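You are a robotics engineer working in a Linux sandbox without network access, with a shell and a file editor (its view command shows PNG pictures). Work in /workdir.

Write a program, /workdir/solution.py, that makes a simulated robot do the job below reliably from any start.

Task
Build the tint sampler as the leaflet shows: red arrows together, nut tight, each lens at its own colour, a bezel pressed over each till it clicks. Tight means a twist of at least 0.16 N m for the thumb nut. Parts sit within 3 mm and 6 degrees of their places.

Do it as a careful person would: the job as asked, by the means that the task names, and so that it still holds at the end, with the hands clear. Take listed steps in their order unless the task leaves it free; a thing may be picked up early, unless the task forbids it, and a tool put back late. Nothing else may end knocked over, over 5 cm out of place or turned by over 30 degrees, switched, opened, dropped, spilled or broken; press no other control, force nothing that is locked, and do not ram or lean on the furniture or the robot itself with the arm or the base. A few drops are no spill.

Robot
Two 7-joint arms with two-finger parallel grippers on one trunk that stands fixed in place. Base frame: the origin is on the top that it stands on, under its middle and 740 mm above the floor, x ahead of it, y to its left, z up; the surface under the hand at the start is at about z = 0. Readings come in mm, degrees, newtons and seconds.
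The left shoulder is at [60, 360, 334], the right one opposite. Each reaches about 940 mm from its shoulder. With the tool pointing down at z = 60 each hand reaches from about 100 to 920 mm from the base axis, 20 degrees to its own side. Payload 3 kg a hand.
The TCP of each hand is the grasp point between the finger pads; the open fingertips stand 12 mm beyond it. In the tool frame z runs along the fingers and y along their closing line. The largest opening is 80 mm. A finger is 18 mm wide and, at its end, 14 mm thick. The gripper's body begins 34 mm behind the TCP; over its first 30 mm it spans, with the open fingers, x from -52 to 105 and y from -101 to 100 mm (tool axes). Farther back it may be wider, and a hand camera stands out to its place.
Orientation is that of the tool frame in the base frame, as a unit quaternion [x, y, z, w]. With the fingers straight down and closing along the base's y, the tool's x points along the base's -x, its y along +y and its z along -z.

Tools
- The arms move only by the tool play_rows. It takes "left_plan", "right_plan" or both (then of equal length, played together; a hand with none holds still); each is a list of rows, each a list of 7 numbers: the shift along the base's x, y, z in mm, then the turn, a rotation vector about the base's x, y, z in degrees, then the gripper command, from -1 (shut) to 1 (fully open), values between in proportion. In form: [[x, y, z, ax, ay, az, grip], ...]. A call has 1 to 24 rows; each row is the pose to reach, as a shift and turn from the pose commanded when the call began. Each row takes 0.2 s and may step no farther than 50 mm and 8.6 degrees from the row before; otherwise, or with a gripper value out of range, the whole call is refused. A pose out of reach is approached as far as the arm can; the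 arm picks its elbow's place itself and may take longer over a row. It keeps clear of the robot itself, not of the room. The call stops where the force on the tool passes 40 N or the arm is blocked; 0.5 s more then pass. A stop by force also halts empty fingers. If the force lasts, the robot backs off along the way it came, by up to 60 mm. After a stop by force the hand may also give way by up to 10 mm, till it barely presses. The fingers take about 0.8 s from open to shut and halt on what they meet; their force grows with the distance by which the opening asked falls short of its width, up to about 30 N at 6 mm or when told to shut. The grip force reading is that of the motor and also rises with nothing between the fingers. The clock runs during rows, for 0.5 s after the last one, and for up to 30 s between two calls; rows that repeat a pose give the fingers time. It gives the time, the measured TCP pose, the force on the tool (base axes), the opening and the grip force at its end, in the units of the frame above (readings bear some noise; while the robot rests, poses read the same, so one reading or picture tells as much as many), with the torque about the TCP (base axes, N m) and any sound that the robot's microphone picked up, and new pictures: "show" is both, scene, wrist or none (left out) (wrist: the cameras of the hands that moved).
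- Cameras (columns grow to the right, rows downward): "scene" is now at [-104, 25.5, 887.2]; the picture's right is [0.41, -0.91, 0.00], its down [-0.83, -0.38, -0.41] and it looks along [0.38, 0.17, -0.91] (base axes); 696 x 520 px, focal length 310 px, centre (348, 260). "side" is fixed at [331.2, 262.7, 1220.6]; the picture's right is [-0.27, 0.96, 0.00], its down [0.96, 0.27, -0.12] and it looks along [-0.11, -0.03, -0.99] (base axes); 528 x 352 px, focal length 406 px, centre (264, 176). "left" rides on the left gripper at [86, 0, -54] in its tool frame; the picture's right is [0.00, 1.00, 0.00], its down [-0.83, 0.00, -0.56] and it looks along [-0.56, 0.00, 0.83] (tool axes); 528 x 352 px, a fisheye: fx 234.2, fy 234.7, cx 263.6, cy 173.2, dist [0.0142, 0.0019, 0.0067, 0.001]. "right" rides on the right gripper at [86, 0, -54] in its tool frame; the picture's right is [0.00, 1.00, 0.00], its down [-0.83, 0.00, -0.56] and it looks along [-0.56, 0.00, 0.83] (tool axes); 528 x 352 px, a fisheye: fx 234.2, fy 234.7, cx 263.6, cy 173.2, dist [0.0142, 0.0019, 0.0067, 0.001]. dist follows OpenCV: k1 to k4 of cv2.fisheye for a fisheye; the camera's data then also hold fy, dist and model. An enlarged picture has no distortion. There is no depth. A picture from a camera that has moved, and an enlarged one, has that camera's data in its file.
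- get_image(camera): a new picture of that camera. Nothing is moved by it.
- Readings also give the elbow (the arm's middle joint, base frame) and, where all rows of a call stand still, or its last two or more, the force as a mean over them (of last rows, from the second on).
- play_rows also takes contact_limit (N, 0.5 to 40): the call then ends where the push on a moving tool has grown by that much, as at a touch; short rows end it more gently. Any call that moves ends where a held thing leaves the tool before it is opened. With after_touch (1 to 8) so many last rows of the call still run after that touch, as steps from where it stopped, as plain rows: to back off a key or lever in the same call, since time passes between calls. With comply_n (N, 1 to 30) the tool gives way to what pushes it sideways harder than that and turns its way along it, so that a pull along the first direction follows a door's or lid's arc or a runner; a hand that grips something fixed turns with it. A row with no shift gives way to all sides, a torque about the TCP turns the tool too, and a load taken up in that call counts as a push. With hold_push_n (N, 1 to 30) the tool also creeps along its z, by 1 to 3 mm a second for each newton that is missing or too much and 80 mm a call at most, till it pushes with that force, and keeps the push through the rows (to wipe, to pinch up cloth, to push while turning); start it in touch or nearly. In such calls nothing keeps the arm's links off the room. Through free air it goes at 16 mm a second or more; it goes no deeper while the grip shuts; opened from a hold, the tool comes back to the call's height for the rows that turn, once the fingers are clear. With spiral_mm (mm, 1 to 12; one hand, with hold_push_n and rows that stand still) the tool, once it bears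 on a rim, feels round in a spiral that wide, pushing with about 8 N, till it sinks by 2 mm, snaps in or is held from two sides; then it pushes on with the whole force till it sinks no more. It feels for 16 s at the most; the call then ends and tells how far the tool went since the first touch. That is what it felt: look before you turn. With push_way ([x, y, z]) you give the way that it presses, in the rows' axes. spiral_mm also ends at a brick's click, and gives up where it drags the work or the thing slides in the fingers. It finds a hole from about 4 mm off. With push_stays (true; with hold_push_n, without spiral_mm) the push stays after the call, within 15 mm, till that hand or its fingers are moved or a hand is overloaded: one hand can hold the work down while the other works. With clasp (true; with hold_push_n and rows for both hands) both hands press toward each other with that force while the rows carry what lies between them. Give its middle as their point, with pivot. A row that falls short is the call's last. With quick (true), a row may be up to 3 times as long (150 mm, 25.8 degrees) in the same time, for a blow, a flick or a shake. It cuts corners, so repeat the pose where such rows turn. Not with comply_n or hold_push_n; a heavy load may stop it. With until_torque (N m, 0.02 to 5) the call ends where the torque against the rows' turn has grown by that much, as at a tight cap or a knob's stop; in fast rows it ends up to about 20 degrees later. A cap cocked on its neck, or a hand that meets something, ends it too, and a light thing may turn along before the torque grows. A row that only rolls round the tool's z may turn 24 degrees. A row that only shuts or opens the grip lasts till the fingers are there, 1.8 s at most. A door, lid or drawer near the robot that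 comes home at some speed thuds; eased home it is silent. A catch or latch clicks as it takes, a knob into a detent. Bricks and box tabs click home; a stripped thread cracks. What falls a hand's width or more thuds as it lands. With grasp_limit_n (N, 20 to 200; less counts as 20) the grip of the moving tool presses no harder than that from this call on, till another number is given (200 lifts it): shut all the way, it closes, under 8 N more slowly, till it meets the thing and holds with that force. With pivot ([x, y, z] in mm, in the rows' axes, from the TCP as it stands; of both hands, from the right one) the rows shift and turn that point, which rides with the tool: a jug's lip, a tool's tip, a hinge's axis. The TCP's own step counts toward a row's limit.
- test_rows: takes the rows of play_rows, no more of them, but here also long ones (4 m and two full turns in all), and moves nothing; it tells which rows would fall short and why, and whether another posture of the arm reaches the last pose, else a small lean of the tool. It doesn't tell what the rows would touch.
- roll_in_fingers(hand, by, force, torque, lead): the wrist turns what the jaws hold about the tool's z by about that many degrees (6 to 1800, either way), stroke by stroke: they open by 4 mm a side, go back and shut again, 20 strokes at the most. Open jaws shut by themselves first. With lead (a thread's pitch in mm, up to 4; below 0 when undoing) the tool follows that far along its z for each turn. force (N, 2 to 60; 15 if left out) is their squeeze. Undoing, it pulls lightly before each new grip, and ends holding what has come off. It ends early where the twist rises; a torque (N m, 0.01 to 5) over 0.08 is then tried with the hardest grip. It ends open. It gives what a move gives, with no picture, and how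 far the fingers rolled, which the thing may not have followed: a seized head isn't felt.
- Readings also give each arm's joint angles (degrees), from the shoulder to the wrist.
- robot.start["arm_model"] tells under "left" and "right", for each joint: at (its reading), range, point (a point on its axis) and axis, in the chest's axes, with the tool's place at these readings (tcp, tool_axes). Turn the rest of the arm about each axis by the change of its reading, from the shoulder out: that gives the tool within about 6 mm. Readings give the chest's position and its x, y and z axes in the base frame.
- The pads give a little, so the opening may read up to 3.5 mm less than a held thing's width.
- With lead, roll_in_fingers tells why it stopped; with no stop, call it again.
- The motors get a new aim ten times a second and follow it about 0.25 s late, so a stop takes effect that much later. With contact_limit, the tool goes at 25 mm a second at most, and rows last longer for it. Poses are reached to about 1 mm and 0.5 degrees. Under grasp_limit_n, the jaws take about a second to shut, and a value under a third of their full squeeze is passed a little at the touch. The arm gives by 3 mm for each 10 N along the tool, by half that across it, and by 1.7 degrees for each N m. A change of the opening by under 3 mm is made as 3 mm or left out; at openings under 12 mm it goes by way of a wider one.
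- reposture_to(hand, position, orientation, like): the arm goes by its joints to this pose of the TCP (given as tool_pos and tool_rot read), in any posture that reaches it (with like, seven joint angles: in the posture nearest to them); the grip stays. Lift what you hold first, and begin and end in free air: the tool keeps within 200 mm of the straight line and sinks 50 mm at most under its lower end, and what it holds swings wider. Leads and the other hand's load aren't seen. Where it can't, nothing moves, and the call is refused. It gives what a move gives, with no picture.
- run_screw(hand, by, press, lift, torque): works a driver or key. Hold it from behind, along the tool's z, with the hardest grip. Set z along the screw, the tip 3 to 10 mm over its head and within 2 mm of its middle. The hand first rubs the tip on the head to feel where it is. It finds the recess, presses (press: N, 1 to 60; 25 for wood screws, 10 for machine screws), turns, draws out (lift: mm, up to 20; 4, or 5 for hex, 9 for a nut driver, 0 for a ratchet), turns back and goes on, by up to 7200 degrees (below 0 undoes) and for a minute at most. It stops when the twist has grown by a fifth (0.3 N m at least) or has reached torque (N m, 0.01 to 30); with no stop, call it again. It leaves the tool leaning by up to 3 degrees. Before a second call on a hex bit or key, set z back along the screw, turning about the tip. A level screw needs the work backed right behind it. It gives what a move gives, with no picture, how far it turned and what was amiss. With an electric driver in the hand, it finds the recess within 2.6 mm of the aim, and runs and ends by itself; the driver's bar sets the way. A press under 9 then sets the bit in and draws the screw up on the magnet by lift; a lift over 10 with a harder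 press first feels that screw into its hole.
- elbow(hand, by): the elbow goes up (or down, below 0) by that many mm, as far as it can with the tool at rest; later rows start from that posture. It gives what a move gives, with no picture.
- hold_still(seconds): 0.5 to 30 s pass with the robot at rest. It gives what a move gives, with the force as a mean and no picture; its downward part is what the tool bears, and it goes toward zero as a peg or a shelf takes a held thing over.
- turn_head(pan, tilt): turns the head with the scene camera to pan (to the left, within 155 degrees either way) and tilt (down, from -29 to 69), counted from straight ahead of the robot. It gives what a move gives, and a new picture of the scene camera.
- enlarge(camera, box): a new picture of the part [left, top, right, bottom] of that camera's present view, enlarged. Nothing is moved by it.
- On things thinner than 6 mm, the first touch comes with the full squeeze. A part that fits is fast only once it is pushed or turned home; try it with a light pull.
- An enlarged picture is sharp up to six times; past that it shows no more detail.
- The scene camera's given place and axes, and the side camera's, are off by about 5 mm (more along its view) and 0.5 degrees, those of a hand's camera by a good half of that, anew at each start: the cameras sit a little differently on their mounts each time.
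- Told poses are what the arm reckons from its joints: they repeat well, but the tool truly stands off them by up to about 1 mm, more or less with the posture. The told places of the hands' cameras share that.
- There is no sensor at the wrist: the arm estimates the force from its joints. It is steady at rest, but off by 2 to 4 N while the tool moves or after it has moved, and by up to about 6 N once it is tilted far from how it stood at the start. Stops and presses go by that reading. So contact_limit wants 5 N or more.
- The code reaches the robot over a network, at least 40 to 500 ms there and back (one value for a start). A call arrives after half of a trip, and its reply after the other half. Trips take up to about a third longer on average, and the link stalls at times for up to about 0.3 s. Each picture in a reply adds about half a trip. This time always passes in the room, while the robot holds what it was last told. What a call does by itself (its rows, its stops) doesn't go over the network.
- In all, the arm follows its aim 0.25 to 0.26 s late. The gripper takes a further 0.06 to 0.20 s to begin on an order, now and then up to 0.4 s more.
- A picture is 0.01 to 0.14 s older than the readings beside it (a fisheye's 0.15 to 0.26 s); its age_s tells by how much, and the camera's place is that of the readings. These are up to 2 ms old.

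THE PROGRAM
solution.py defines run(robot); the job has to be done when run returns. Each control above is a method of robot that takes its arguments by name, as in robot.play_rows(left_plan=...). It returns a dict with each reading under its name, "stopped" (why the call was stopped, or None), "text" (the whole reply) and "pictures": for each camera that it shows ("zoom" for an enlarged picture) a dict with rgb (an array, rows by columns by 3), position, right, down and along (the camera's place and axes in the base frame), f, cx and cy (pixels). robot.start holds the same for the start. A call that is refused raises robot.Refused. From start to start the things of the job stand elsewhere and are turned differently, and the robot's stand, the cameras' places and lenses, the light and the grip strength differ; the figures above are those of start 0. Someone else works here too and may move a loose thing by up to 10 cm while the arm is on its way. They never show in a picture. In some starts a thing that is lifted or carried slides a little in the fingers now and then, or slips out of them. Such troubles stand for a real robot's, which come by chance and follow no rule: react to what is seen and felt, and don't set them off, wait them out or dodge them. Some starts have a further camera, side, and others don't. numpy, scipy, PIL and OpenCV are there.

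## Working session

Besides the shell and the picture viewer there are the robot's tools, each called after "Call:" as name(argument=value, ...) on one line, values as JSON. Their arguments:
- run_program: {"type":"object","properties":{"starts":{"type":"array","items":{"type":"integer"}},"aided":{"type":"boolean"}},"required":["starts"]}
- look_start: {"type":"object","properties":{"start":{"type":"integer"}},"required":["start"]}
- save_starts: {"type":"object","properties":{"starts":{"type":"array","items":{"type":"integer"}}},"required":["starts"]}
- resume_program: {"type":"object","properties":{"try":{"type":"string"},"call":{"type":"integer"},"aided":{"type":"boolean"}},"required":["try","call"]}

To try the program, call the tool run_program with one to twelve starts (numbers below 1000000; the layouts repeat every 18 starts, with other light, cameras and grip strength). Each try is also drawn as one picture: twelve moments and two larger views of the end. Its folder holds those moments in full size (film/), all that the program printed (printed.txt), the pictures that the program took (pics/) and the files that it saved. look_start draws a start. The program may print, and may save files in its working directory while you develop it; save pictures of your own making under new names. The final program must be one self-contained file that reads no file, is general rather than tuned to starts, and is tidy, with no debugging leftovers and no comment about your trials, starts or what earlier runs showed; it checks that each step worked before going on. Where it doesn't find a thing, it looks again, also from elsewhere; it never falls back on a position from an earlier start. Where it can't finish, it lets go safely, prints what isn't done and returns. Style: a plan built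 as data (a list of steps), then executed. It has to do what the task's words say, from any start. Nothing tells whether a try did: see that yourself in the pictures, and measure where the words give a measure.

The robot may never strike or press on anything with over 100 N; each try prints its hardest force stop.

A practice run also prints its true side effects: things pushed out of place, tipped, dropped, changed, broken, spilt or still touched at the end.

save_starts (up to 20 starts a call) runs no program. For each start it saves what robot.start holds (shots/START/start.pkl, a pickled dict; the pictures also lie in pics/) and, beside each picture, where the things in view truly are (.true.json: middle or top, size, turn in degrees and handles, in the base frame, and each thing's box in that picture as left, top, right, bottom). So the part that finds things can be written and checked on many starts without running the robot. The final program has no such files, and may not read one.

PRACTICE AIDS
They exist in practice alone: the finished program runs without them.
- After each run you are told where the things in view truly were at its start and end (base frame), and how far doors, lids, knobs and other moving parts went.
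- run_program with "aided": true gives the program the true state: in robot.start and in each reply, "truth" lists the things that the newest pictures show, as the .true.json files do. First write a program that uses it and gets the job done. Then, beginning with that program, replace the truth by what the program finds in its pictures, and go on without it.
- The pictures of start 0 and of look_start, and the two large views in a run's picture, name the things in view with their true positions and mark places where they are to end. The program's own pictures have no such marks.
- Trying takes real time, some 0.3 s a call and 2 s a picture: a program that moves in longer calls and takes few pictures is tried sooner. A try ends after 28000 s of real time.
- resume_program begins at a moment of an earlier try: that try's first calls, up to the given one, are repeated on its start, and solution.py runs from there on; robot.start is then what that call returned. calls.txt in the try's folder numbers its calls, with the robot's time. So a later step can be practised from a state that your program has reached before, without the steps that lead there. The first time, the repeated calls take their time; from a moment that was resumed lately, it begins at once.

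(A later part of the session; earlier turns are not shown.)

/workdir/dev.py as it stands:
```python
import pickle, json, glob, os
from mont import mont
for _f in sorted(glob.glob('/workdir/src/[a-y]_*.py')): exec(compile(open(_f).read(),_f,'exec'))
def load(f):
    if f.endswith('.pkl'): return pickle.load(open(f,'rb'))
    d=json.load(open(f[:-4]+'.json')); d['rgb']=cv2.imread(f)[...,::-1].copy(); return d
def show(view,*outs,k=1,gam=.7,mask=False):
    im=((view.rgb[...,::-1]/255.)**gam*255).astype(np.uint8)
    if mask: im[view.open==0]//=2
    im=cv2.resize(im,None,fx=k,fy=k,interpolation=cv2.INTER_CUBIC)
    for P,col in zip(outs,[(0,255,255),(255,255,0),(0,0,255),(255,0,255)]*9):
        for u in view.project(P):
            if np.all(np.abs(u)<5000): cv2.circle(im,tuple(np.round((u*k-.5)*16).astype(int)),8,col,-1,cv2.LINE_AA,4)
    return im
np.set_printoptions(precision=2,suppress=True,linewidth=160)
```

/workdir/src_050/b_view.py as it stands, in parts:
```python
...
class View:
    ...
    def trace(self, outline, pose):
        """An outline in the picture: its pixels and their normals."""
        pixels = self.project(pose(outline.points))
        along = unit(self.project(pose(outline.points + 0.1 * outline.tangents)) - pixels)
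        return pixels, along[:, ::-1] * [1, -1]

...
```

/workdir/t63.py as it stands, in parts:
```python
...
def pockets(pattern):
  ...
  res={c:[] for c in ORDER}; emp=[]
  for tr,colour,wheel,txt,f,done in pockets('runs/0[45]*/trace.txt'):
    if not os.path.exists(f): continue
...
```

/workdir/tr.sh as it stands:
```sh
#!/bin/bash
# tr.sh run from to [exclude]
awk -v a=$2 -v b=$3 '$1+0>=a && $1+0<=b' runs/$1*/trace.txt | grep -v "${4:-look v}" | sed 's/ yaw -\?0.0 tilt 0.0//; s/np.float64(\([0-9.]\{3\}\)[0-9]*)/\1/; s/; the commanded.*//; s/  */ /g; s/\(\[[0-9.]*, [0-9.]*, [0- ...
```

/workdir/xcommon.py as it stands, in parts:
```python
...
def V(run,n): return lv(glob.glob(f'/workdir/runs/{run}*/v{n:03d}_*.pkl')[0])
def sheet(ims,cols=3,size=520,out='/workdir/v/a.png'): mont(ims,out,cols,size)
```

View /workdir/v/a.png

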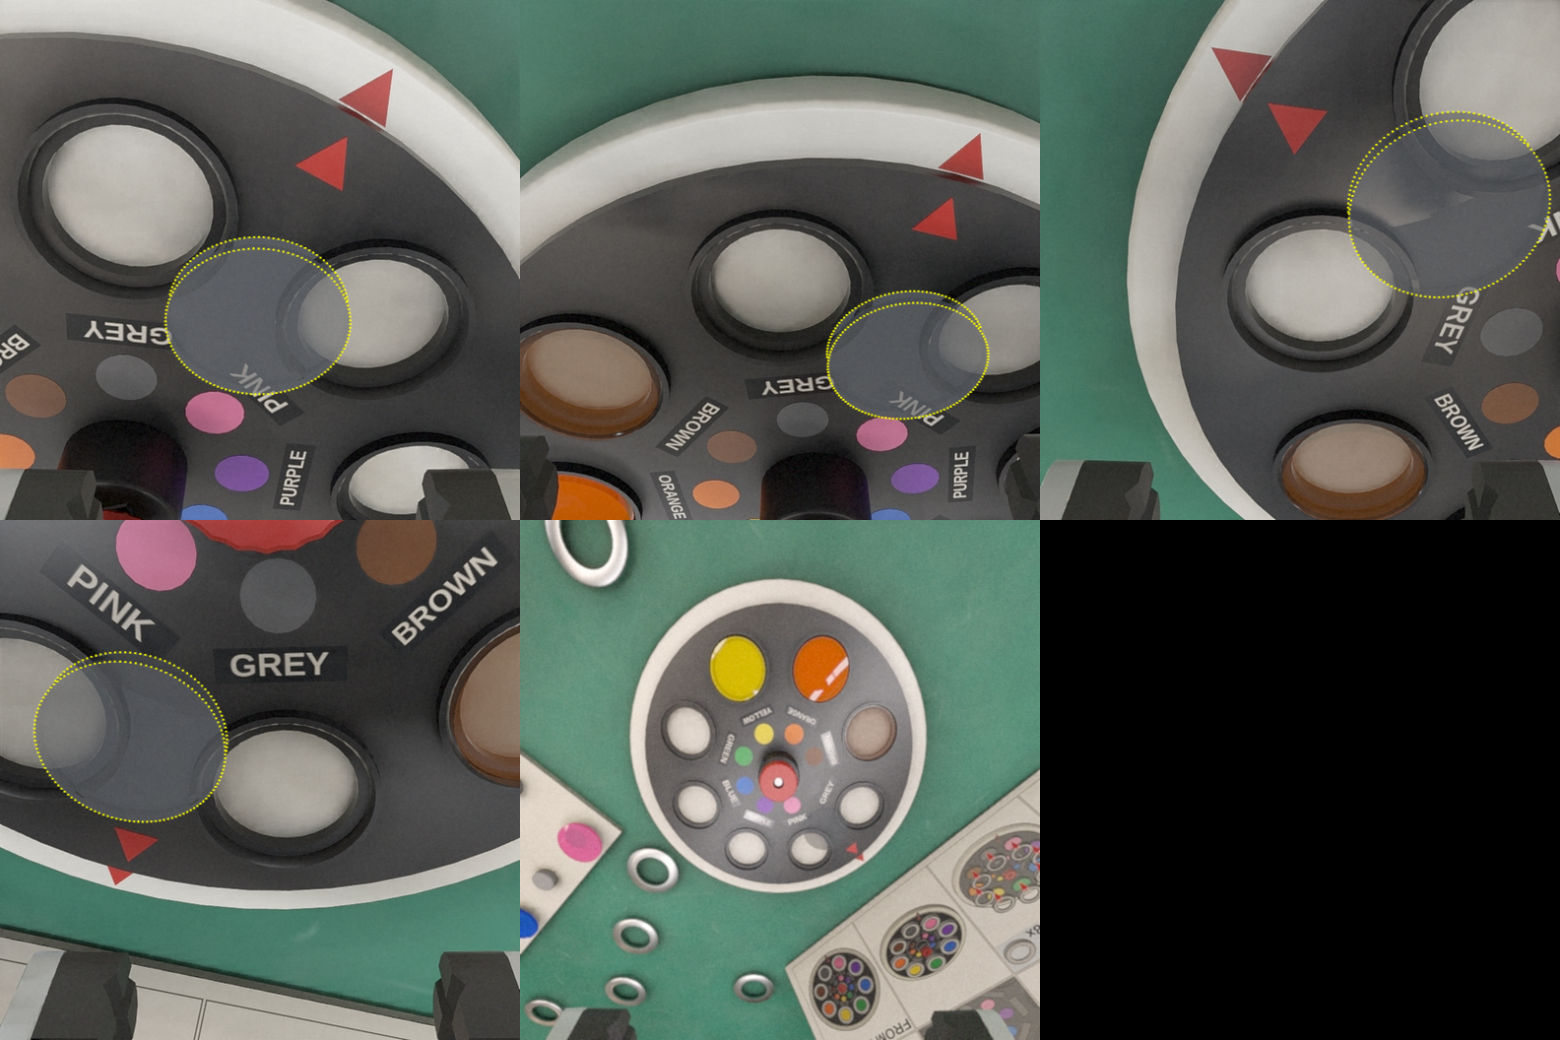

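```bash
cd /workdir; grep -n "DROP" runs/051_start1121/trace.txt; t=$(grep "DROP purple" runs/051_start1121/trace.txt | tail -1 | awk '{print int($1)}'); W=200 ./tr.sh 051_start1121 $((t-15)) $((t+520)) 'tint\|look v\|merit 1.0 ' | head -50
```

```text
133: 531.6   DROP orange lens [397.  81.  94.] from sampler 89
204: 758.6   DROP purple lens [307. 248. 123.] from sampler 100
 749.8 REFUSED reposture_to was refused: it found no way there; nothing moved call 378
 753.0 REFUSED reposture_to was refused: it found no way there; nothing moved call 379
 753.0 REFUSED reposture_to was refused: it found no way there; nothing moved call 379
 758.6 DROP purple lens [307. 248. 123.] from sampler 100
 763.0 SETBACK dropped on purpose call 386
 768.5 travel left merit 30.4 [360. 162. 301.] yaw -45 [ 33. -32. 1. 154. 0. 57. -12.]
 770.0 sight foot [361.62 161.44 -0.09] yaw 177.0 tilt 0.0 was [360.07 162.28 1.34] [0.98] v045_foot
 770.0 wheel [361.83 161.57 22.66] yaw 178.2 tilt 0.0 sup 0.72
 770.0 inspect [('foot', 2.0, 362.0, 162.0, 1.0), ('lens', 0.58, 287.0, 280.0, 20.0)]
 781.5 round 12 weakest [(0.58, 'purple lens', 279.0, 276.0, 20.0), (0.76, 'bezel', 114.0, 167.0, 0.0), (0.76, 'bezel', 121.0, -97.0, 0.0)]
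 804.3 round 12 weakest [(0.58, 'purple lens', 279.0, 276.0, 20.0), (0.76, 'bezel', 114.0, 167.0, 0.0), (0.76, 'bezel', 121.0, -97.0, 0.0)]
 822.9 round 12 weakest [(0.58, 'purple lens', 279.0, 276.0, 20.0), (0.76, 'bezel', 114.0, 167.0, 0.0), (0.76, 'bezel', 121.0, -97.0, 0.0)]
 842.8 round 12 weakest [(0.58, 'purple lens', 279.0, 276.0, 20.0), (0.8, 'bezel', 365.0, -43.0, 0.0), (0.81, 'bezel', 444.0, -38.0, 0.0)]
 871.3 round 12 weakest [(0.58, 'purple lens', 279.0, 276.0, 20.0), (0.82, 'bezel', 370.0, -45.0, 0.0), (0.82, 'bezel', 449.0, -39.0, 0.0)]
 897.3 round 12 weakest [(0.58, 'purple lens', 279.0, 276.0, 20.0), (0.82, 'bezel', 370.0, -45.0, 0.0), (0.82, 'bezel', 449.0, -39.0, 0.0)]
 910.0 round 12 weakest [(0.58, 'purple lens', 279.0, 276.0, 20.0), (0.82, 'bezel', 370.0, -45.0, 0.0), (0.82, 'bezel', 449.0, -39.0, 0.0)]
 910.0 survey [('bezel', 417.0, -273.0), ('bezel', 568.0, -221.0), ('bezel', 566.0, -69.0), ('bezel', 471.0, -141.0), ('bezel', 449.0, -39.0), ('bezel', 370.0, -45.0), ('bezel', 112.0, 170.0), ('bezel
 921.0 travel right merit 21.3 [279. 276. 89.] yaw -240 [ 70. 40. 2. 98. -2. 42. -48.]
 922.3 sight purple lens None was [278.87 276.44 20. ] [0.17, 0.16, 0.13..] v046_lens
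 922.3 SETBACK the purple lens is not where it was call 454
 926.4 travel right merit 30.8 [363. 161. 300.] yaw -195 [ 57. 11. 3. 110. -1. 59. -105.]
 927.6 sight foot [360.64 161.58 0.22] yaw 177.4 tilt 0.0 was [361.83 161.57 0.66] [1.0] v047_foot
 927.6 wheel [360.79 161.76 22.91] yaw 178.7 tilt 0.0 sup 0.69
 927.6 inspect [('foot', 2.0, 361.0, 162.0, 1.0)]
 940.3 round 12 weakest [(0.48, 'purple lens', 279.0, 276.0, 20.0), (0.76, 'bezel', 114.0, 167.0, 0.0), (0.76, 'bezel', 121.0, -97.0, 0.0)]
 963.8 round 12 weakest [(0.48, 'purple lens', 279.0, 276.0, 20.0), (0.76, 'bezel', 114.0, 167.0, 0.0), (0.76, 'bezel', 121.0, -97.0, 0.0)]
 982.2 round 12 weakest [(0.48, 'purple lens', 279.0, 276.0, 20.0), (0.76, 'bezel', 114.0, 167.0, 0.0), (0.76, 'bezel', 121.0, -97.0, 0.0)]
1002.5 round 12 weakest [(0.48, 'purple lens', 279.0, 276.0, 20.0), (0.8, 'bezel', 365.0, -43.0, 0.0), (0.81, 'bezel', 118.0, -98.0, 0.0)]
1031.5 round 12 weakest [(0.48, 'purple lens', 279.0, 276.0, 20.0), (0.82, 'bezel', 369.0, -45.0, 0.0), (0.83, 'bezel', 465.0, -140.0, 0.0)]
1057.4 round 12 weakest [(0.48, 'purple lens', 279.0, 276.0, 20.0), (0.82, 'bezel', 369.0, -45.0, 0.0), (0.83, 'bezel', 465.0, -140.0, 0.0)]
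1069.6 round 12 weakest [(0.48, 'purple lens', 279.0, 276.0, 20.0), (0.82, 'bezel', 369.0, -45.0, 0.0), (0.83, 'bezel', 465.0, -140.0, 0.0)]
1069.6 survey [('bezel', 419.0, -273.0), ('bezel', 568.0, -221.0), ('bezel', 566.0, -69.0), ('bezel', 465.0, -140.0), ('bezel', 450.0, -39.0), ('bezel', 369.0, -45.0), ('bezel', 114.0, 170.0), ('bezel
1081.0 travel right merit 19.8 [278. 276. 90.] yaw -240 [ 70. 40. 2. 98. -2. 42. -48.]
1082.2 sight purple lens None was [278.87 276.44 20. ] [0.13, 0.13, 0.16..] v048_lens
1082.2 SETBACK the purple lens is not where it was call 521
1086.7 travel right merit 30.8 [361. 161. 301.] yaw 30 [ 60. 11. 0. 109. 0. 60. 30.]
1087.8 sight foot [360.29 162.33 0.2 ] yaw 177.4 tilt 0.0 was [360.79 161.76 0.91] [0.98] v049_foot
1087.8 wheel [360.66 162.51 22.81] yaw 178.7 tilt 0.0 sup 0.70
1087.8 inspect [('foot', 2.0, 361.0, 163.0, 1.0)]
1100.7 round 12 weakest [(0.33, 'purple lens', 279.0, 276.0, 20.0), (0.76, 'bezel', 114.0, 167.0, 0.0), (0.76, 'bezel', 121.0, -97.0, 0.0)]
1125.1 round 12 weakest [(0.33, 'purple lens', 279.0, 276.0, 20.0), (0.76, 'bezel', 114.0, 167.0, 0.0), (0.76, 'bezel', 121.0, -97.0, 0.0)]
1143.2 round 12 weakest [(0.33, 'purple lens', 279.0, 276.0, 20.0), (0.76, 'bezel', 114.0, 167.0, 0.0), (0.76, 'bezel', 121.0, -97.0, 0.0)]
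1163.9 round 12 weakest [(0.33, 'purple lens', 279.0, 276.0, 20.0), (0.8, 'bezel', 365.0, -43.0, 0.0), (0.82, 'bezel', 444.0, -38.0, 0.0)]
1193.1 round 12 weakest [(0.33, 'purple lens', 279.0, 276.0, 20.0), (0.82, 'bezel', 371.0, -46.0, 0.0), (0.83, 'bezel', 118.0, -98.0, 0.0)]
1219.2 round 12 weakest [(0.33, 'purple lens', 279.0, 276.0, 20.0), (0.82, 'bezel', 371.0, -46.0, 0.0), (0.83, 'bezel', 118.0, -98.0, 0.0)]
1231.3 round 12 weakest [(0.33, 'purple lens', 279.0, 276.0, 20.0), (0.82, 'bezel', 371.0, -46.0, 0.0), (0.83, 'bezel', 118.0, -98.0, 0.0)]
1231.3 survey [('bezel', 419.0, -274.0), ('bezel', 568.0, -221.0), ('bezel', 566.0, -69.0), ('bezel', 465.0, -140.0), ('bezel', 450.0, -39.0), ('bezel', 371.0, -46.0), ('bezel', 112.0, 170.0), ('bezel
1242.7 travel right merit 18.5 [279. 276. 90.] yaw -240 [ 69. 40. 2. 98. -2. 43. -48.]
1243.7 sight purple lens None was [278.87 276.44 20. ] [0.15, 0.17, 0.15..] v050_lens
1243.7 SETBACK the purple lens is not where it was call 588
```

```bash
cd /workdir; grep -n "DROP" runs/051_start1120/trace.txt; t=$(grep "DROP pink" runs/051_start1120/trace.txt | tail -1 | awk '{print int($1)}'); W=200 ./tr.sh 051_start1120 $((t-15)) $((t+420)) 'tint\|look v\|merit 1.0 ' | head -50
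```

```text
147: 513.2   DROP orange lens [380.  86.  95.] from sampler 103
224: 768.7   DROP pink lens [306.  74. 125.] from sampler 111
 755.2 travel left merit 26.7 [297. -9. 90.] yaw -30 [ 57. 11. 1. 149. -1. 20. 28.]
 756.1 sight pink lens [296.44 -7.97 21.94] was [296.56 -9.85 20. ] [0.96, 0.95, 0.95] v048_lens
 768.7 DROP pink lens [306. 74. 125.] from sampler 111
 772.6 SETBACK dropped on purpose call 418
 775.5 travel left merit 31.4 [338. 180. 301.] yaw -60 [ 33. -38. 0. 159. 0. 59. -27.]
 776.9 sight foot [341.98 179.81 0.45] yaw 179.9 tilt 0.0 was [338.11 180. 1.09] [1.0] v049_foot
 776.9 wheel [341.73 179.77 23.01] yaw 176.7 tilt 0.0 sup 0.72
 776.9 inspect [('foot', 2.0, 342.0, 180.0, 1.0), ('lens', 0.65, 276.0, 32.0, 20.0), ('lens', 0.59, 275.0, 20.0, 20.0), ('bezel', 0.61, 390.0, 9.0, 0.0)]
 788.4 round 13 weakest [(0.67, 'bezel', 396.0, 1.0, 0.0), (0.74, 'pink lens', 274.0, 24.0, 20.0), (0.78, 'bezel', 435.0, -121.0, 0.0)]
 788.4 survey [('bezel', 529.0, -346.0), ('bezel', 568.0, -174.0), ('bezel', 114.0, 83.0), ('bezel', 354.0, -366.0), ('bezel', 661.0, -194.0), ('bezel', 396.0, 1.0), ('bezel', 381.0, -235.0), ('bezel'
 813.7 travel right merit 24.1 [274. 24. 90.] yaw 90 [ -1. 22. 55. 146. -41. 27. -0.]
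 814.7 sight pink lens [272.74 23.02 6.98] yaw -0.2 tilt 19.3 was [274.26 24.16 20. ] [0.25, 0.27, 0.29..] v050_lens
 820.5 ! call 440 play_rows stopped in row 11 (right hand): the force on the tool changed by as much as was asked
 820.5 SETBACK the fingers met something beside the pink lens call 440
 821.6 SETBACK the left hand has no room there call 441
 825.0 travel right merit 30.9 [342. 180. 302.] yaw -195 [ 59. 12. 4. 108. -1. 60. -102.]
 826.0 sight foot [338.55 182.12 0.2 ] yaw 179.9 tilt 0.0 was [341.73 179.77 1.01] [1.0] v051_foot
 826.0 wheel [338.34 181.95 22.88] yaw 176.6 tilt 0.0 sup 0.70
 826.0 inspect [('foot', 2.0, 338.0, 182.0, 1.0), ('lens', 0.7, 278.0, 30.0, 20.0)]
 838.3 round 13 weakest [(0.67, 'bezel', 396.0, 1.0, 0.0), (0.78, 'bezel', 435.0, -121.0, 0.0), (0.78, 'pink lens', 274.0, 24.0, 20.0)]
 838.3 survey [('bezel', 529.0, -346.0), ('bezel', 568.0, -174.0), ('bezel', 114.0, 83.0), ('bezel', 354.0, -366.0), ('bezel', 661.0, -194.0), ('bezel', 396.0, 1.0), ('bezel', 381.0, -235.0), ('bezel'
 861.9 travel right merit 20.8 [274. 24. 90.] yaw 75 [-18. 40. 70. 143. -65. 42. 30.]
 863.0 sight pink lens [272.84 23.05 6.98] yaw -0.2 tilt 19.4 was [274.26 24.16 20. ] [0.29, 0.28, 0.31..] v052_lens
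 869.8 ! call 463 play_rows stopped in row 11 (right hand): the force on the tool changed by as much as was asked
 869.8 SETBACK the fingers met something beside the pink lens call 463
 871.0 SETBACK the right hand has no room there call 464
 871.0 SETBACK the right hand has no room there call 464
 871.0 SETBACK the right hand has no room there call 464
 875.5 travel right merit 30.2 [339. 182. 301.] yaw -195 [ 60. 12. 3. 108. -1. 60. -102.]
 876.7 sight foot [338.29 182.16 0.17] yaw 179.9 tilt 0.0 was [338.34 181.95 0.88] [1.0] v053_foot
 876.7 wheel [338.13 181.96 22.88] yaw 176.7 tilt 0.0 sup 0.71
 876.7 inspect [('foot', 2.0, 338.0, 182.0, 1.0), ('lens', 0.67, 278.0, 30.0, 20.0)]
 888.9 round 13 weakest [(0.67, 'bezel', 396.0, 1.0, 0.0), (0.78, 'bezel', 435.0, -121.0, 0.0), (0.79, 'pink lens', 274.0, 24.0, 20.0)]
 888.9 survey [('bezel', 529.0, -346.0), ('bezel', 568.0, -174.0), ('bezel', 114.0, 83.0), ('bezel', 354.0, -366.0), ('bezel', 662.0, -193.0), ('bezel', 396.0, 1.0), ('bezel', 381.0, -235.0), ('bezel'
 915.1 travel right merit 21.9 [274. 24. 90.] yaw -90 [ -2. 22. 56. 146. -43. 27. -179.]
 916.3 sight pink lens [271.95 21.52 7.23] yaw 90.1 tilt 22.5 was [274.26 24.16 20. ] [0.37, 0.49, 0.31..] v054_lens
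 922.8 ! call 485 play_rows stopped in row 11 (right hand): the force on the tool passed its limit at 40 N (the readings are from after the stop)
 922.8 SETBACK the fingers met something beside the pink lens call 485
 924.0 SETBACK the left hand has no room there call 486
 924.0 SETBACK the left hand has no room there call 486
 924.0 SETBACK the left hand has no room there call 486
 927.2 travel right merit 29.2 [339. 182. 301.] yaw -180 [ 61. 12. 2. 108. -1. 60. -116.]
 928.3 sight foot [338.4 182.44 0.11] yaw 179.7 tilt 0.0 was [338.13 181.96 0.88] [1.0] v055_foot
 928.3 wheel [338.25 182.2 22.83] yaw 176.6 tilt 0.0 sup 0.70
 928.3 inspect [('foot', 2.0, 338.0, 182.0, 1.0), ('lens', 0.69, 273.0, 27.0, 20.0)]
 940.5 round 12 weakest [(0.78, 'bezel', 435.0, -121.0, 0.0), (0.78, 'pink lens', 274.0, 24.0, 20.0), (0.79, 'bezel', 381.0, -235.0, 0.0)]
 963.0 round 13 weakest [(0.64, 'bezel', 390.0, -15.0, 0.0), (0.78, 'bezel', 435.0, -121.0, 0.0), (0.78, 'pink lens', 274.0, 24.0, 20.0)]
 980.4 round 13 weakest [(0.74, 'bezel', 393.0, 7.0, 0.0), (0.78, 'bezel', 435.0, -121.0, 0.0), (0.78, 'pink lens', 274.0, 24.0, 20.0)]
 980.4 survey [('bezel', 529.0, -344.0), ('bezel', 568.0, -174.0), ('bezel', 114.0, 83.0), ('bezel', 354.0, -366.0), ('bezel', 661.0, -194.0), ('bezel', 393.0, 7.0), ('bezel', 380.0, -230.0), ('bezel'
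 994.4 travel right merit 21.9 [274. 25. 90.] yaw -90 [ -18. 41. 71. 143. -66. 43. -165.]
```

```bash
cd /workdir; ls runs/051_start1121 | grep -v "^[vs][0-9]" ; ls runs/051_start1121/pics | grep scene | head -12; cat > t68.py <<'E'
from xcommon import *
ims=[show(V('051_start1121',n)) for n in (45,46,47)]+[show(V('051_start1120',n)) for n in (49,50,54)]
sheet(ims,3,520)
E
python t68.py
```

```text
calls.txt
film
film.png
pics
printed.txt
solution.py
trace.txt
000_scene.json
000_scene.png
014_scene.json
014_scene.png
1005_scene.json
1005_scene.png
1073_scene.json
1073_scene.png
1141_scene.json
1141_scene.png
1209_scene.json
1209_scene.png
```

View /workdir/v/a.png

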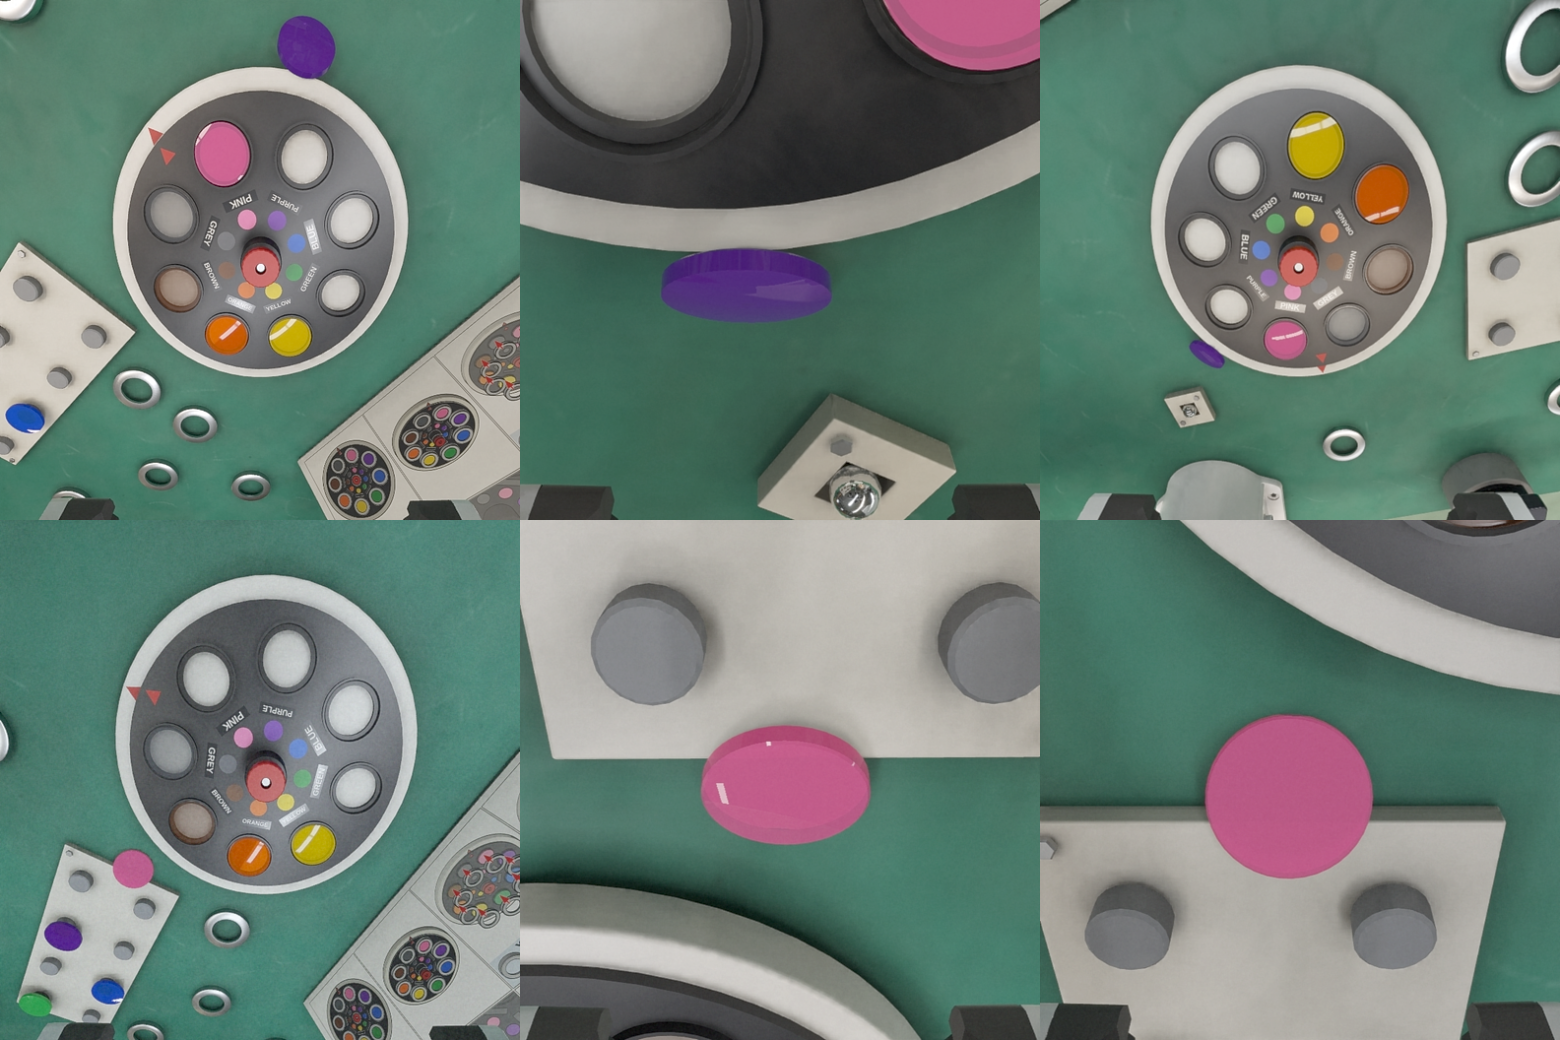

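```bash
cd /workdir; grep -n "DROP" runs/051_start1113/trace.txt; W=200 ./tr.sh 051_start1113 790 1010 'tint\|look v\|merit 1.0 \|round\|survey' | head -60; echo ...; W=230 ./tr.sh 051_start1113 1490 1560 'tint\|look v\|merit 1.0 \|round\|survey' | head -24
```

```text
99: 477.2   DROP yellow lens [369. 228.  90.] from sampler 80
127: 582.4   DROP brown lens [264. 179.  90.] from sampler 89
149: 684.5   DROP grey lens [223. 231.  91.] from sampler 81
 790.7 wheel [296.89 261.56 22.78] yaw -179.6 tilt 0.0 sup 0.76
 790.7 pocket [ 1.41 -3.75 2.11] yaw 0.5 tilt 10.9 0.6 0.83 v034_pocket
 796.5 travel left merit 13.9 [223. 230. 90.] yaw 6 [-24. 10. 74. 162. 146. -18. -91.]
 807.9 SETBACK the grey lens is not in its pocket call 362
 813.2 travel left merit 17.8 [222. 234. 90.] yaw -210 [-26. 10. 75. 162. 146. -18. 52.]
 814.6 wheel [297.05 261.65 22.67] yaw -179.5 tilt 0.0 sup 0.81
 814.6 pocket [ 1.74 -3.84 2.34] yaw 0.7 tilt 10.7 0.65 0.92 v035_pocket
 821.6 travel left merit 12.4 [223. 230. 90.] yaw 10 [-24. 11. 75. 162. 145. -18. -86.]
 833.0 wheel [297.29 261.43 22.67] yaw -179.4 tilt 0.0 sup 0.83
 833.0 pocket [ 1.84 -3.51 1.99] yaw 0.3 tilt 10.6 0.53 0.65 v036_pocket
 835.9 travel left merit 11.8 [223. 230. 90.] yaw 13 [-24. 11. 74. 162. 146. -18. -84.]
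 847.0 wheel [297.17 261.56 22.81] yaw -179.4 tilt 0.0 sup 0.83
 847.0 pocket [ 1.77 -3.45 1.98] yaw 0.3 tilt 10.5 0.48 0.62 v037_pocket
 855.2 travel left merit 11.7 [223. 230. 90.] yaw -167 [-22. 10. 72. 162. 147. -18. 94.]
 866.2 wheel [296.84 261.24 22.94] yaw -179.5 tilt 0.0 sup 0.80
 866.2 pocket [ 1.87 -3.63 2.02] yaw 0.1 tilt 10.6 0.58 0.88 v038_pocket
 869.3 travel left merit 12.2 [223. 230. 90.] yaw -167 [-23. 10. 72. 162. 148. -18. 93.]
 881.3 SETBACK the grey lens is not in its pocket call 400
 890.9 travel left merit 22.9 [297. 261. 300.] yaw 45 [ 56. -65. -32. 167. -30. 76. 94.]
 892.2 sight foot [297.37 261.69 -0.11] yaw 177.0 tilt 0.0 was [296.84 261.24 0.94] [1.0] v039_foot
 892.2 wheel [297.4 261.76 22.37] yaw -179.5 tilt 0.0 sup 0.72
 892.2 inspect [('foot', 2.0, 297.0, 262.0, 0.0), ('lens', 0.68, 222.0, 232.0, 29.0), ('bezel', 0.59, 225.0, 230.0, 29.0)]
...
1494.8 travel left merit 13.0 [223. 228. 90.] yaw -55 [ -25. 11. 77. 162. 143. -18. -147.]
1504.9 wheel [296.93 260.34 22.78] yaw -179.0 tilt 0.0 sup 0.75
1504.9 pocket [ 1.52 -3.42 2.04] yaw 0.7 tilt 10.2 0.49 0.88 v059_pocket
1509.9 travel left merit 12.6 [224. 228. 90.] yaw 10 [-24. 11. 76. 162. 144. -18. -84.]
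1521.3 wheel [297.25 260.52 22.85] yaw -179.0 tilt 0.0 sup 0.81
1521.3 pocket [4.01 0.89 2.09] yaw 0.0 tilt 9.6 0.49 0.69 v060_pocket
1532.1 travel left merit 14.2 [224. 229. 90.] yaw 88 [ 100. 10. -74. 162. -146. -18. -98.]
1542.5 SETBACK the grey lens is not in its pocket call 690
1546.4 travel left merit 19.3 [220. 228. 90.] yaw 0 [ 99. 9. -70. 162. -150. -18. -180.]
1547.8 wheel [297.49 260.93 22.95] yaw -178.9 tilt 0.0 sup 0.75
1547.8 pocket [ 1.7 -3.55 2.03] yaw 0.2 tilt 10.7 0.61 0.7 v061_pocket
1556.0 travel left merit 13.5 [224. 229. 90.] yaw -168 [ 102. 11. -75. 162. -144. -18. 4.]
```

```bash
cd /workdir; cat > t69.py <<'E'
from xcommon import *
ims=[show(V('051_start1113',n)) for n in (31,33,35,40,60,61)]
sheet(ims,3,520)
E
python t69.py
```

```text
(no output)
```

View /workdir/v/a.png

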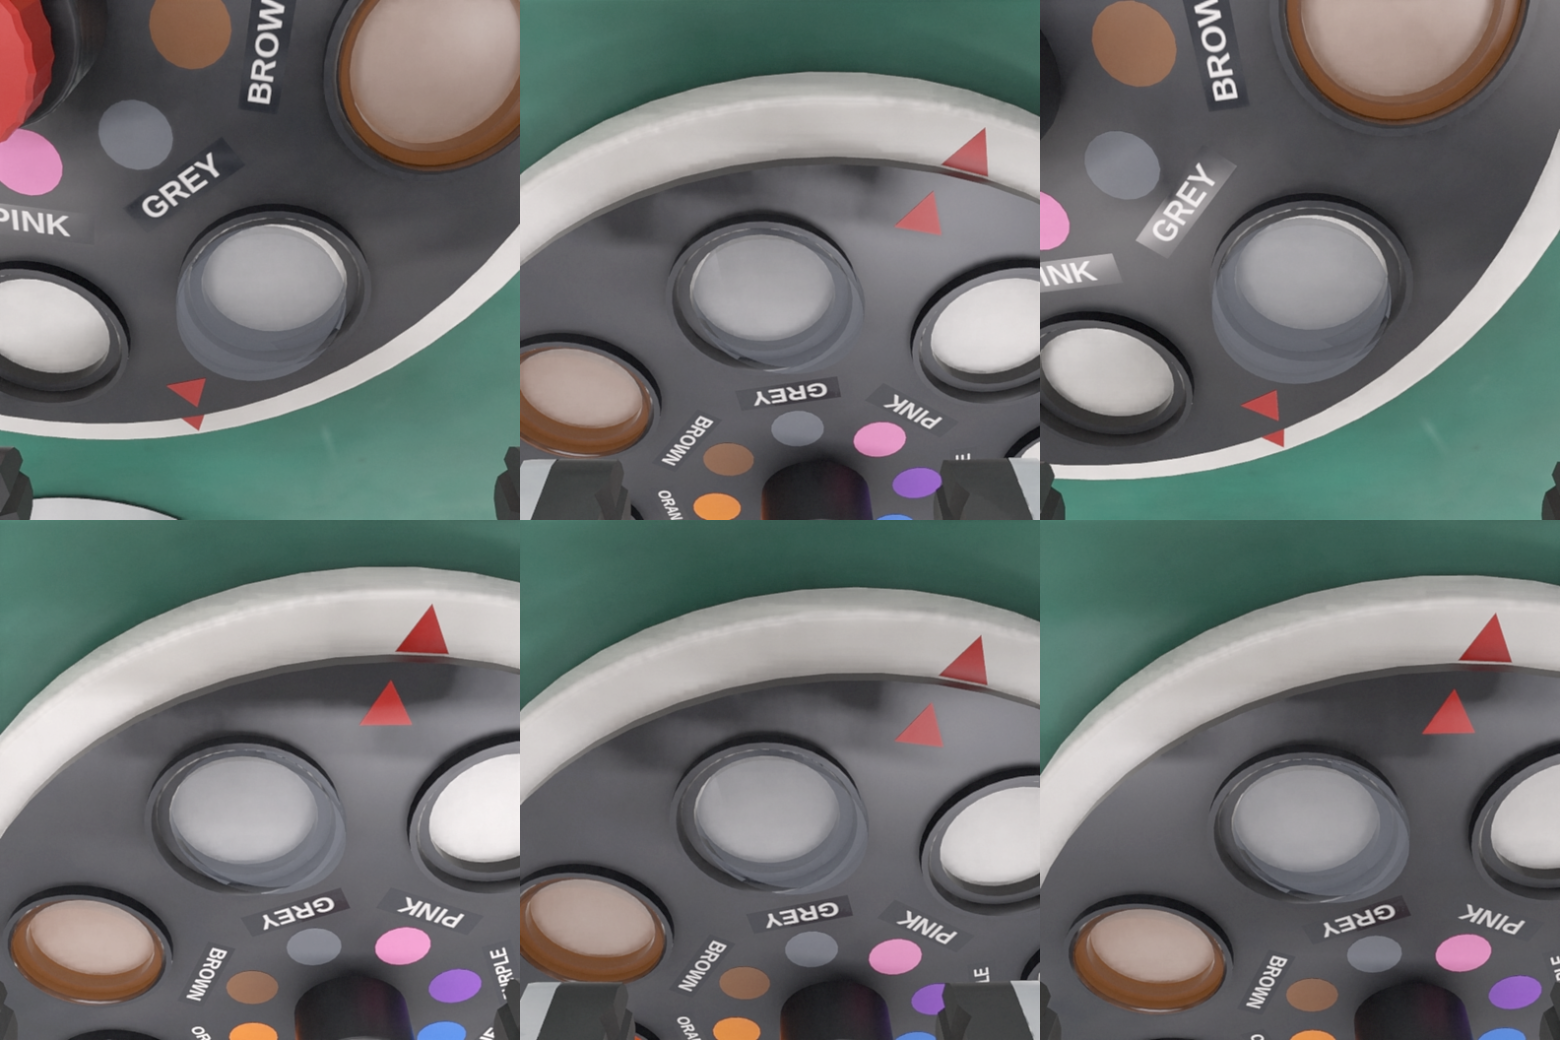

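```bash
cd /workdir; sed -n 356,376p runs/051_start1113/calls.txt | cut -c1-260; python - <<'E'
from t63 import *
import itertools
for (tr,c),g in itertools.groupby(pockets('runs/0[45]*/trace.txt'),lambda x:x[:2]):
    g=list(g)
    if len(g)>1: print(tr[5:19],c,len(g),' | '.join(re.sub(r' +',' ',re.sub(r'yaw \S+ ','',x[3]))[:24] for x in g[:5]))
E
```

```text
356 796.5 s reposture_to
357 797.7 s play_rows
358 799.5 s play_rows
359 802.7 s play_rows
360 804.1 s play_rows
361 806.1 s play_rows
362 807.9 s play_rows
363 809.9 s reposture_to
364 813.2 s reposture_to
365 814.6 s play_rows
366 814.9 s enlarge
367 819.8 s reposture_to
368 821.6 s reposture_to
369 823.0 s play_rows
370 824.9 s play_rows
371 828.1 s play_rows
372 829.2 s play_rows
373 831.3 s play_rows
374 833.0 s play_rows
375 833.3 s enlarge
376 835.9 s reposture_to
041_start86/tr grey 2 [-2.82 -0.13 2.08] tilt  | [-0.07 0.21 0.58] tilt 0
042_start1013/ yellow 5 [2.69 4.18 2.34] tilt 11 | [1.7 3.6 2.12] tilt 10.9 | [1.83 3.55 1.99] tilt 10 | [1.74 3.62 2.14] tilt 10 | [ 0.41 -0.32 0.37] tilt 
042_start1013/ brown 4 [ 4.5 -1.7 2.15] tilt 11 | [ 3.96 -1.66 2.04] tilt  | [ 3.08 -2.41 2.05] tilt  | [0.13 0.01 0.52] tilt 0.
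042_start1015/ blue 6 [-1.45 -3.85 2.31] tilt  | [-1.99 -4.09 2.26] tilt  | [-1.93 -3.96 2.37] tilt  | [-1.98 -3.91 2.36] tilt  | [-2.01 -3.76 2.2 ] tilt 
046_start1098/ brown 2 [1.79 1.49 1.76] tilt 7. | [ 0.09 -0.03 0.32] tilt 
046_start1099/ brown 2 [-2.26 -0.44 1.7 ] tilt  | [0.34 0.02 0.37] tilt 0.
051_start1105/ grey 3 [3.45 1.36 2.02] tilt 7. | None 0.51 0.59 | [0.09 0.05 0.43] tilt 0.
051_start1105/ pink 34 None 0.33 0.52 | None 0.37 0.47 | None 0.4 0.57 | None 0.35 0.56 | None 0.37 0.5
051_start1113/ brown 3 [ 1.68 -2.04 1.77] tilt  | [ 1.86 -2.37 1.79] tilt  | [-0.06 0.08 0.61] tilt 0
051_start1113/ grey 29 [ 2.06 -3.98 2.18] tilt  | [ 1.97 -3.86 2.06] tilt  | [4.23 0.04 2.21] tilt 9. | [ 1.41 -3.75 2.11] tilt  | [ 1.74 -3.84 2.34] tilt 
051_start1120/ orange 6 [-2.09 2.04 1.88] tilt 7 | [-2.12 2.32 2.27] tilt 7 | [-2.07 2.44 2.33] tilt 8 | [-2.09 2.24 2.37] tilt 7 | [-2.61 2.27 2.02] tilt 7
051_start1121/ orange 5 [-1.67 4.26 2.22] tilt 1 | [-1.5 4.12 2.23] tilt 10 | [-1.39 4.15 2.04] tilt 1 | [-1.87 4.04 2.29] tilt 1 | [-0.23 0.29 0.28] tilt 0
```

```bash
cd /workdir; awk '$1+0>=1555' runs/051_start1113/trace.txt | head -14 | cut -c1-330; python - <<'E'
import pickle
for n in (703,704,706):
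    try: d=pickle.load(open(f'/workdir/runs/051_start1113/s{n}.pkl','rb'))['readings']
    except Exception as e: print(e); continue
    print(n,d['left_tool_pos'],d['left_joint angles'],d['left_width'],d['left_elbow'],d['left_wrist_force'])
E
sed -n 696,706p runs/051_start1113/calls.txt; grep -h "near the robot" runs/0[34]*/trace.txt runs/05*/trace.txt | grep "! call" | wc -l; grep -l "near the robot" runs/0[345]*/trace.txt
```

```text
1556.0   travel left merit 13.5 [224. 229.  90.] yaw -168 [ 102.   11.  -75.  162. -144.  -18.    4.]
1567.8    ! call 703 play_rows stopped in row 1 (left hand): the arm was blocked (arm near the robot's body); the commanded pose is now the measured one None
1567.8    SETBACK the left hand stopped: stopped in row 1 (left hand): the arm was blocked (arm near the robot's body); the commanded pose is now the measured one call 703
1569.1    ! call 704 play_rows stopped in row 1 (left hand): the arm was blocked (arm near the robot's body); the commanded pose is now the measured one None
1569.1    SETBACK the left hand stopped: stopped in row 1 (left hand): the arm was blocked (arm near the robot's body); the commanded pose is now the measured one call 704
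1570.4    ! call 705 play_rows stopped in row 1 (left hand): the arm was blocked (arm near the robot's body); the commanded pose is now the measured one None
1570.4    SETBACK the left hand stopped: stopped in row 1 (left hand): the arm was blocked (arm near the robot's body); the commanded pose is now the measured one call 705
1571.7    ! call 706 play_rows stopped in row 1 (left hand): the arm was blocked (arm near the robot's body); the commanded pose is now the measured one None
1571.7    SETBACK the left hand stopped: stopped in row 1 (left hand): the arm was blocked (arm near the robot's body); the commanded pose is now the measured one call 706
1573.0    ! call 707 play_rows stopped in row 1 (left hand): the arm was blocked (arm near the robot's body); the commanded pose is now the measured one None
1573.0    SETBACK the left hand stopped: stopped in row 1 (left hand): the arm was blocked (arm near the robot's body); the commanded pose is now the measured one call 707
1574.3    ! call 708 play_rows stopped in row 1 (left hand): the arm was blocked (arm near the robot's body); the commanded pose is now the measured one None
1574.3    SETBACK the left hand stopped: stopped in row 1 (left hand): the arm was blocked (arm near the robot's body); the commanded pose is now the measured one call 708
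1575.6    ! call 709 play_rows stopped in row 1 (left hand): the arm was blocked (arm near the robot's body); the commanded pose is now the measured one None
703 [223.5, 230.6, 47.5] [58.0, 11.8, -39.0, 167.4, -116.5, -7.8, -31.8] 52.2 [171.0, 278.9, 630.0] [0.0, -0.4, -1.2]
704 [223.5, 230.6, 47.6] [58.0, 11.8, -39.0, 167.4, -116.4, -7.7, -32.0] 52.2 [171.0, 280.1, 629.8] [-0.1, -0.5, -1.4]
706 [223.5, 230.6, 47.6] [58.1, 11.7, -39.2, 167.6, -115.9, -7.7, -32.6] 52.2 [171.0, 280.0, 630.9] [-0.4, -0.2, -1.5]
696 1556.0 s reposture_to
697 1557.2 s play_rows
698 1559.0 s play_rows
699 1562.2 s play_rows
700 1563.4 s play_rows
701 1565.4 s play_rows
702 1566.5 s play_rows
703 1567.8 s play_rows
704 1569.1 s play_rows
705 1570.4 s play_rows
706 1571.7 s play_rows
59
runs/038_start80/trace.txt
runs/038_start81/trace.txt
runs/046_start1107/trace.txt
runs/046_start1110/trace.txt
runs/046_start1111/trace.txt
runs/051_start1113/trace.txt
```

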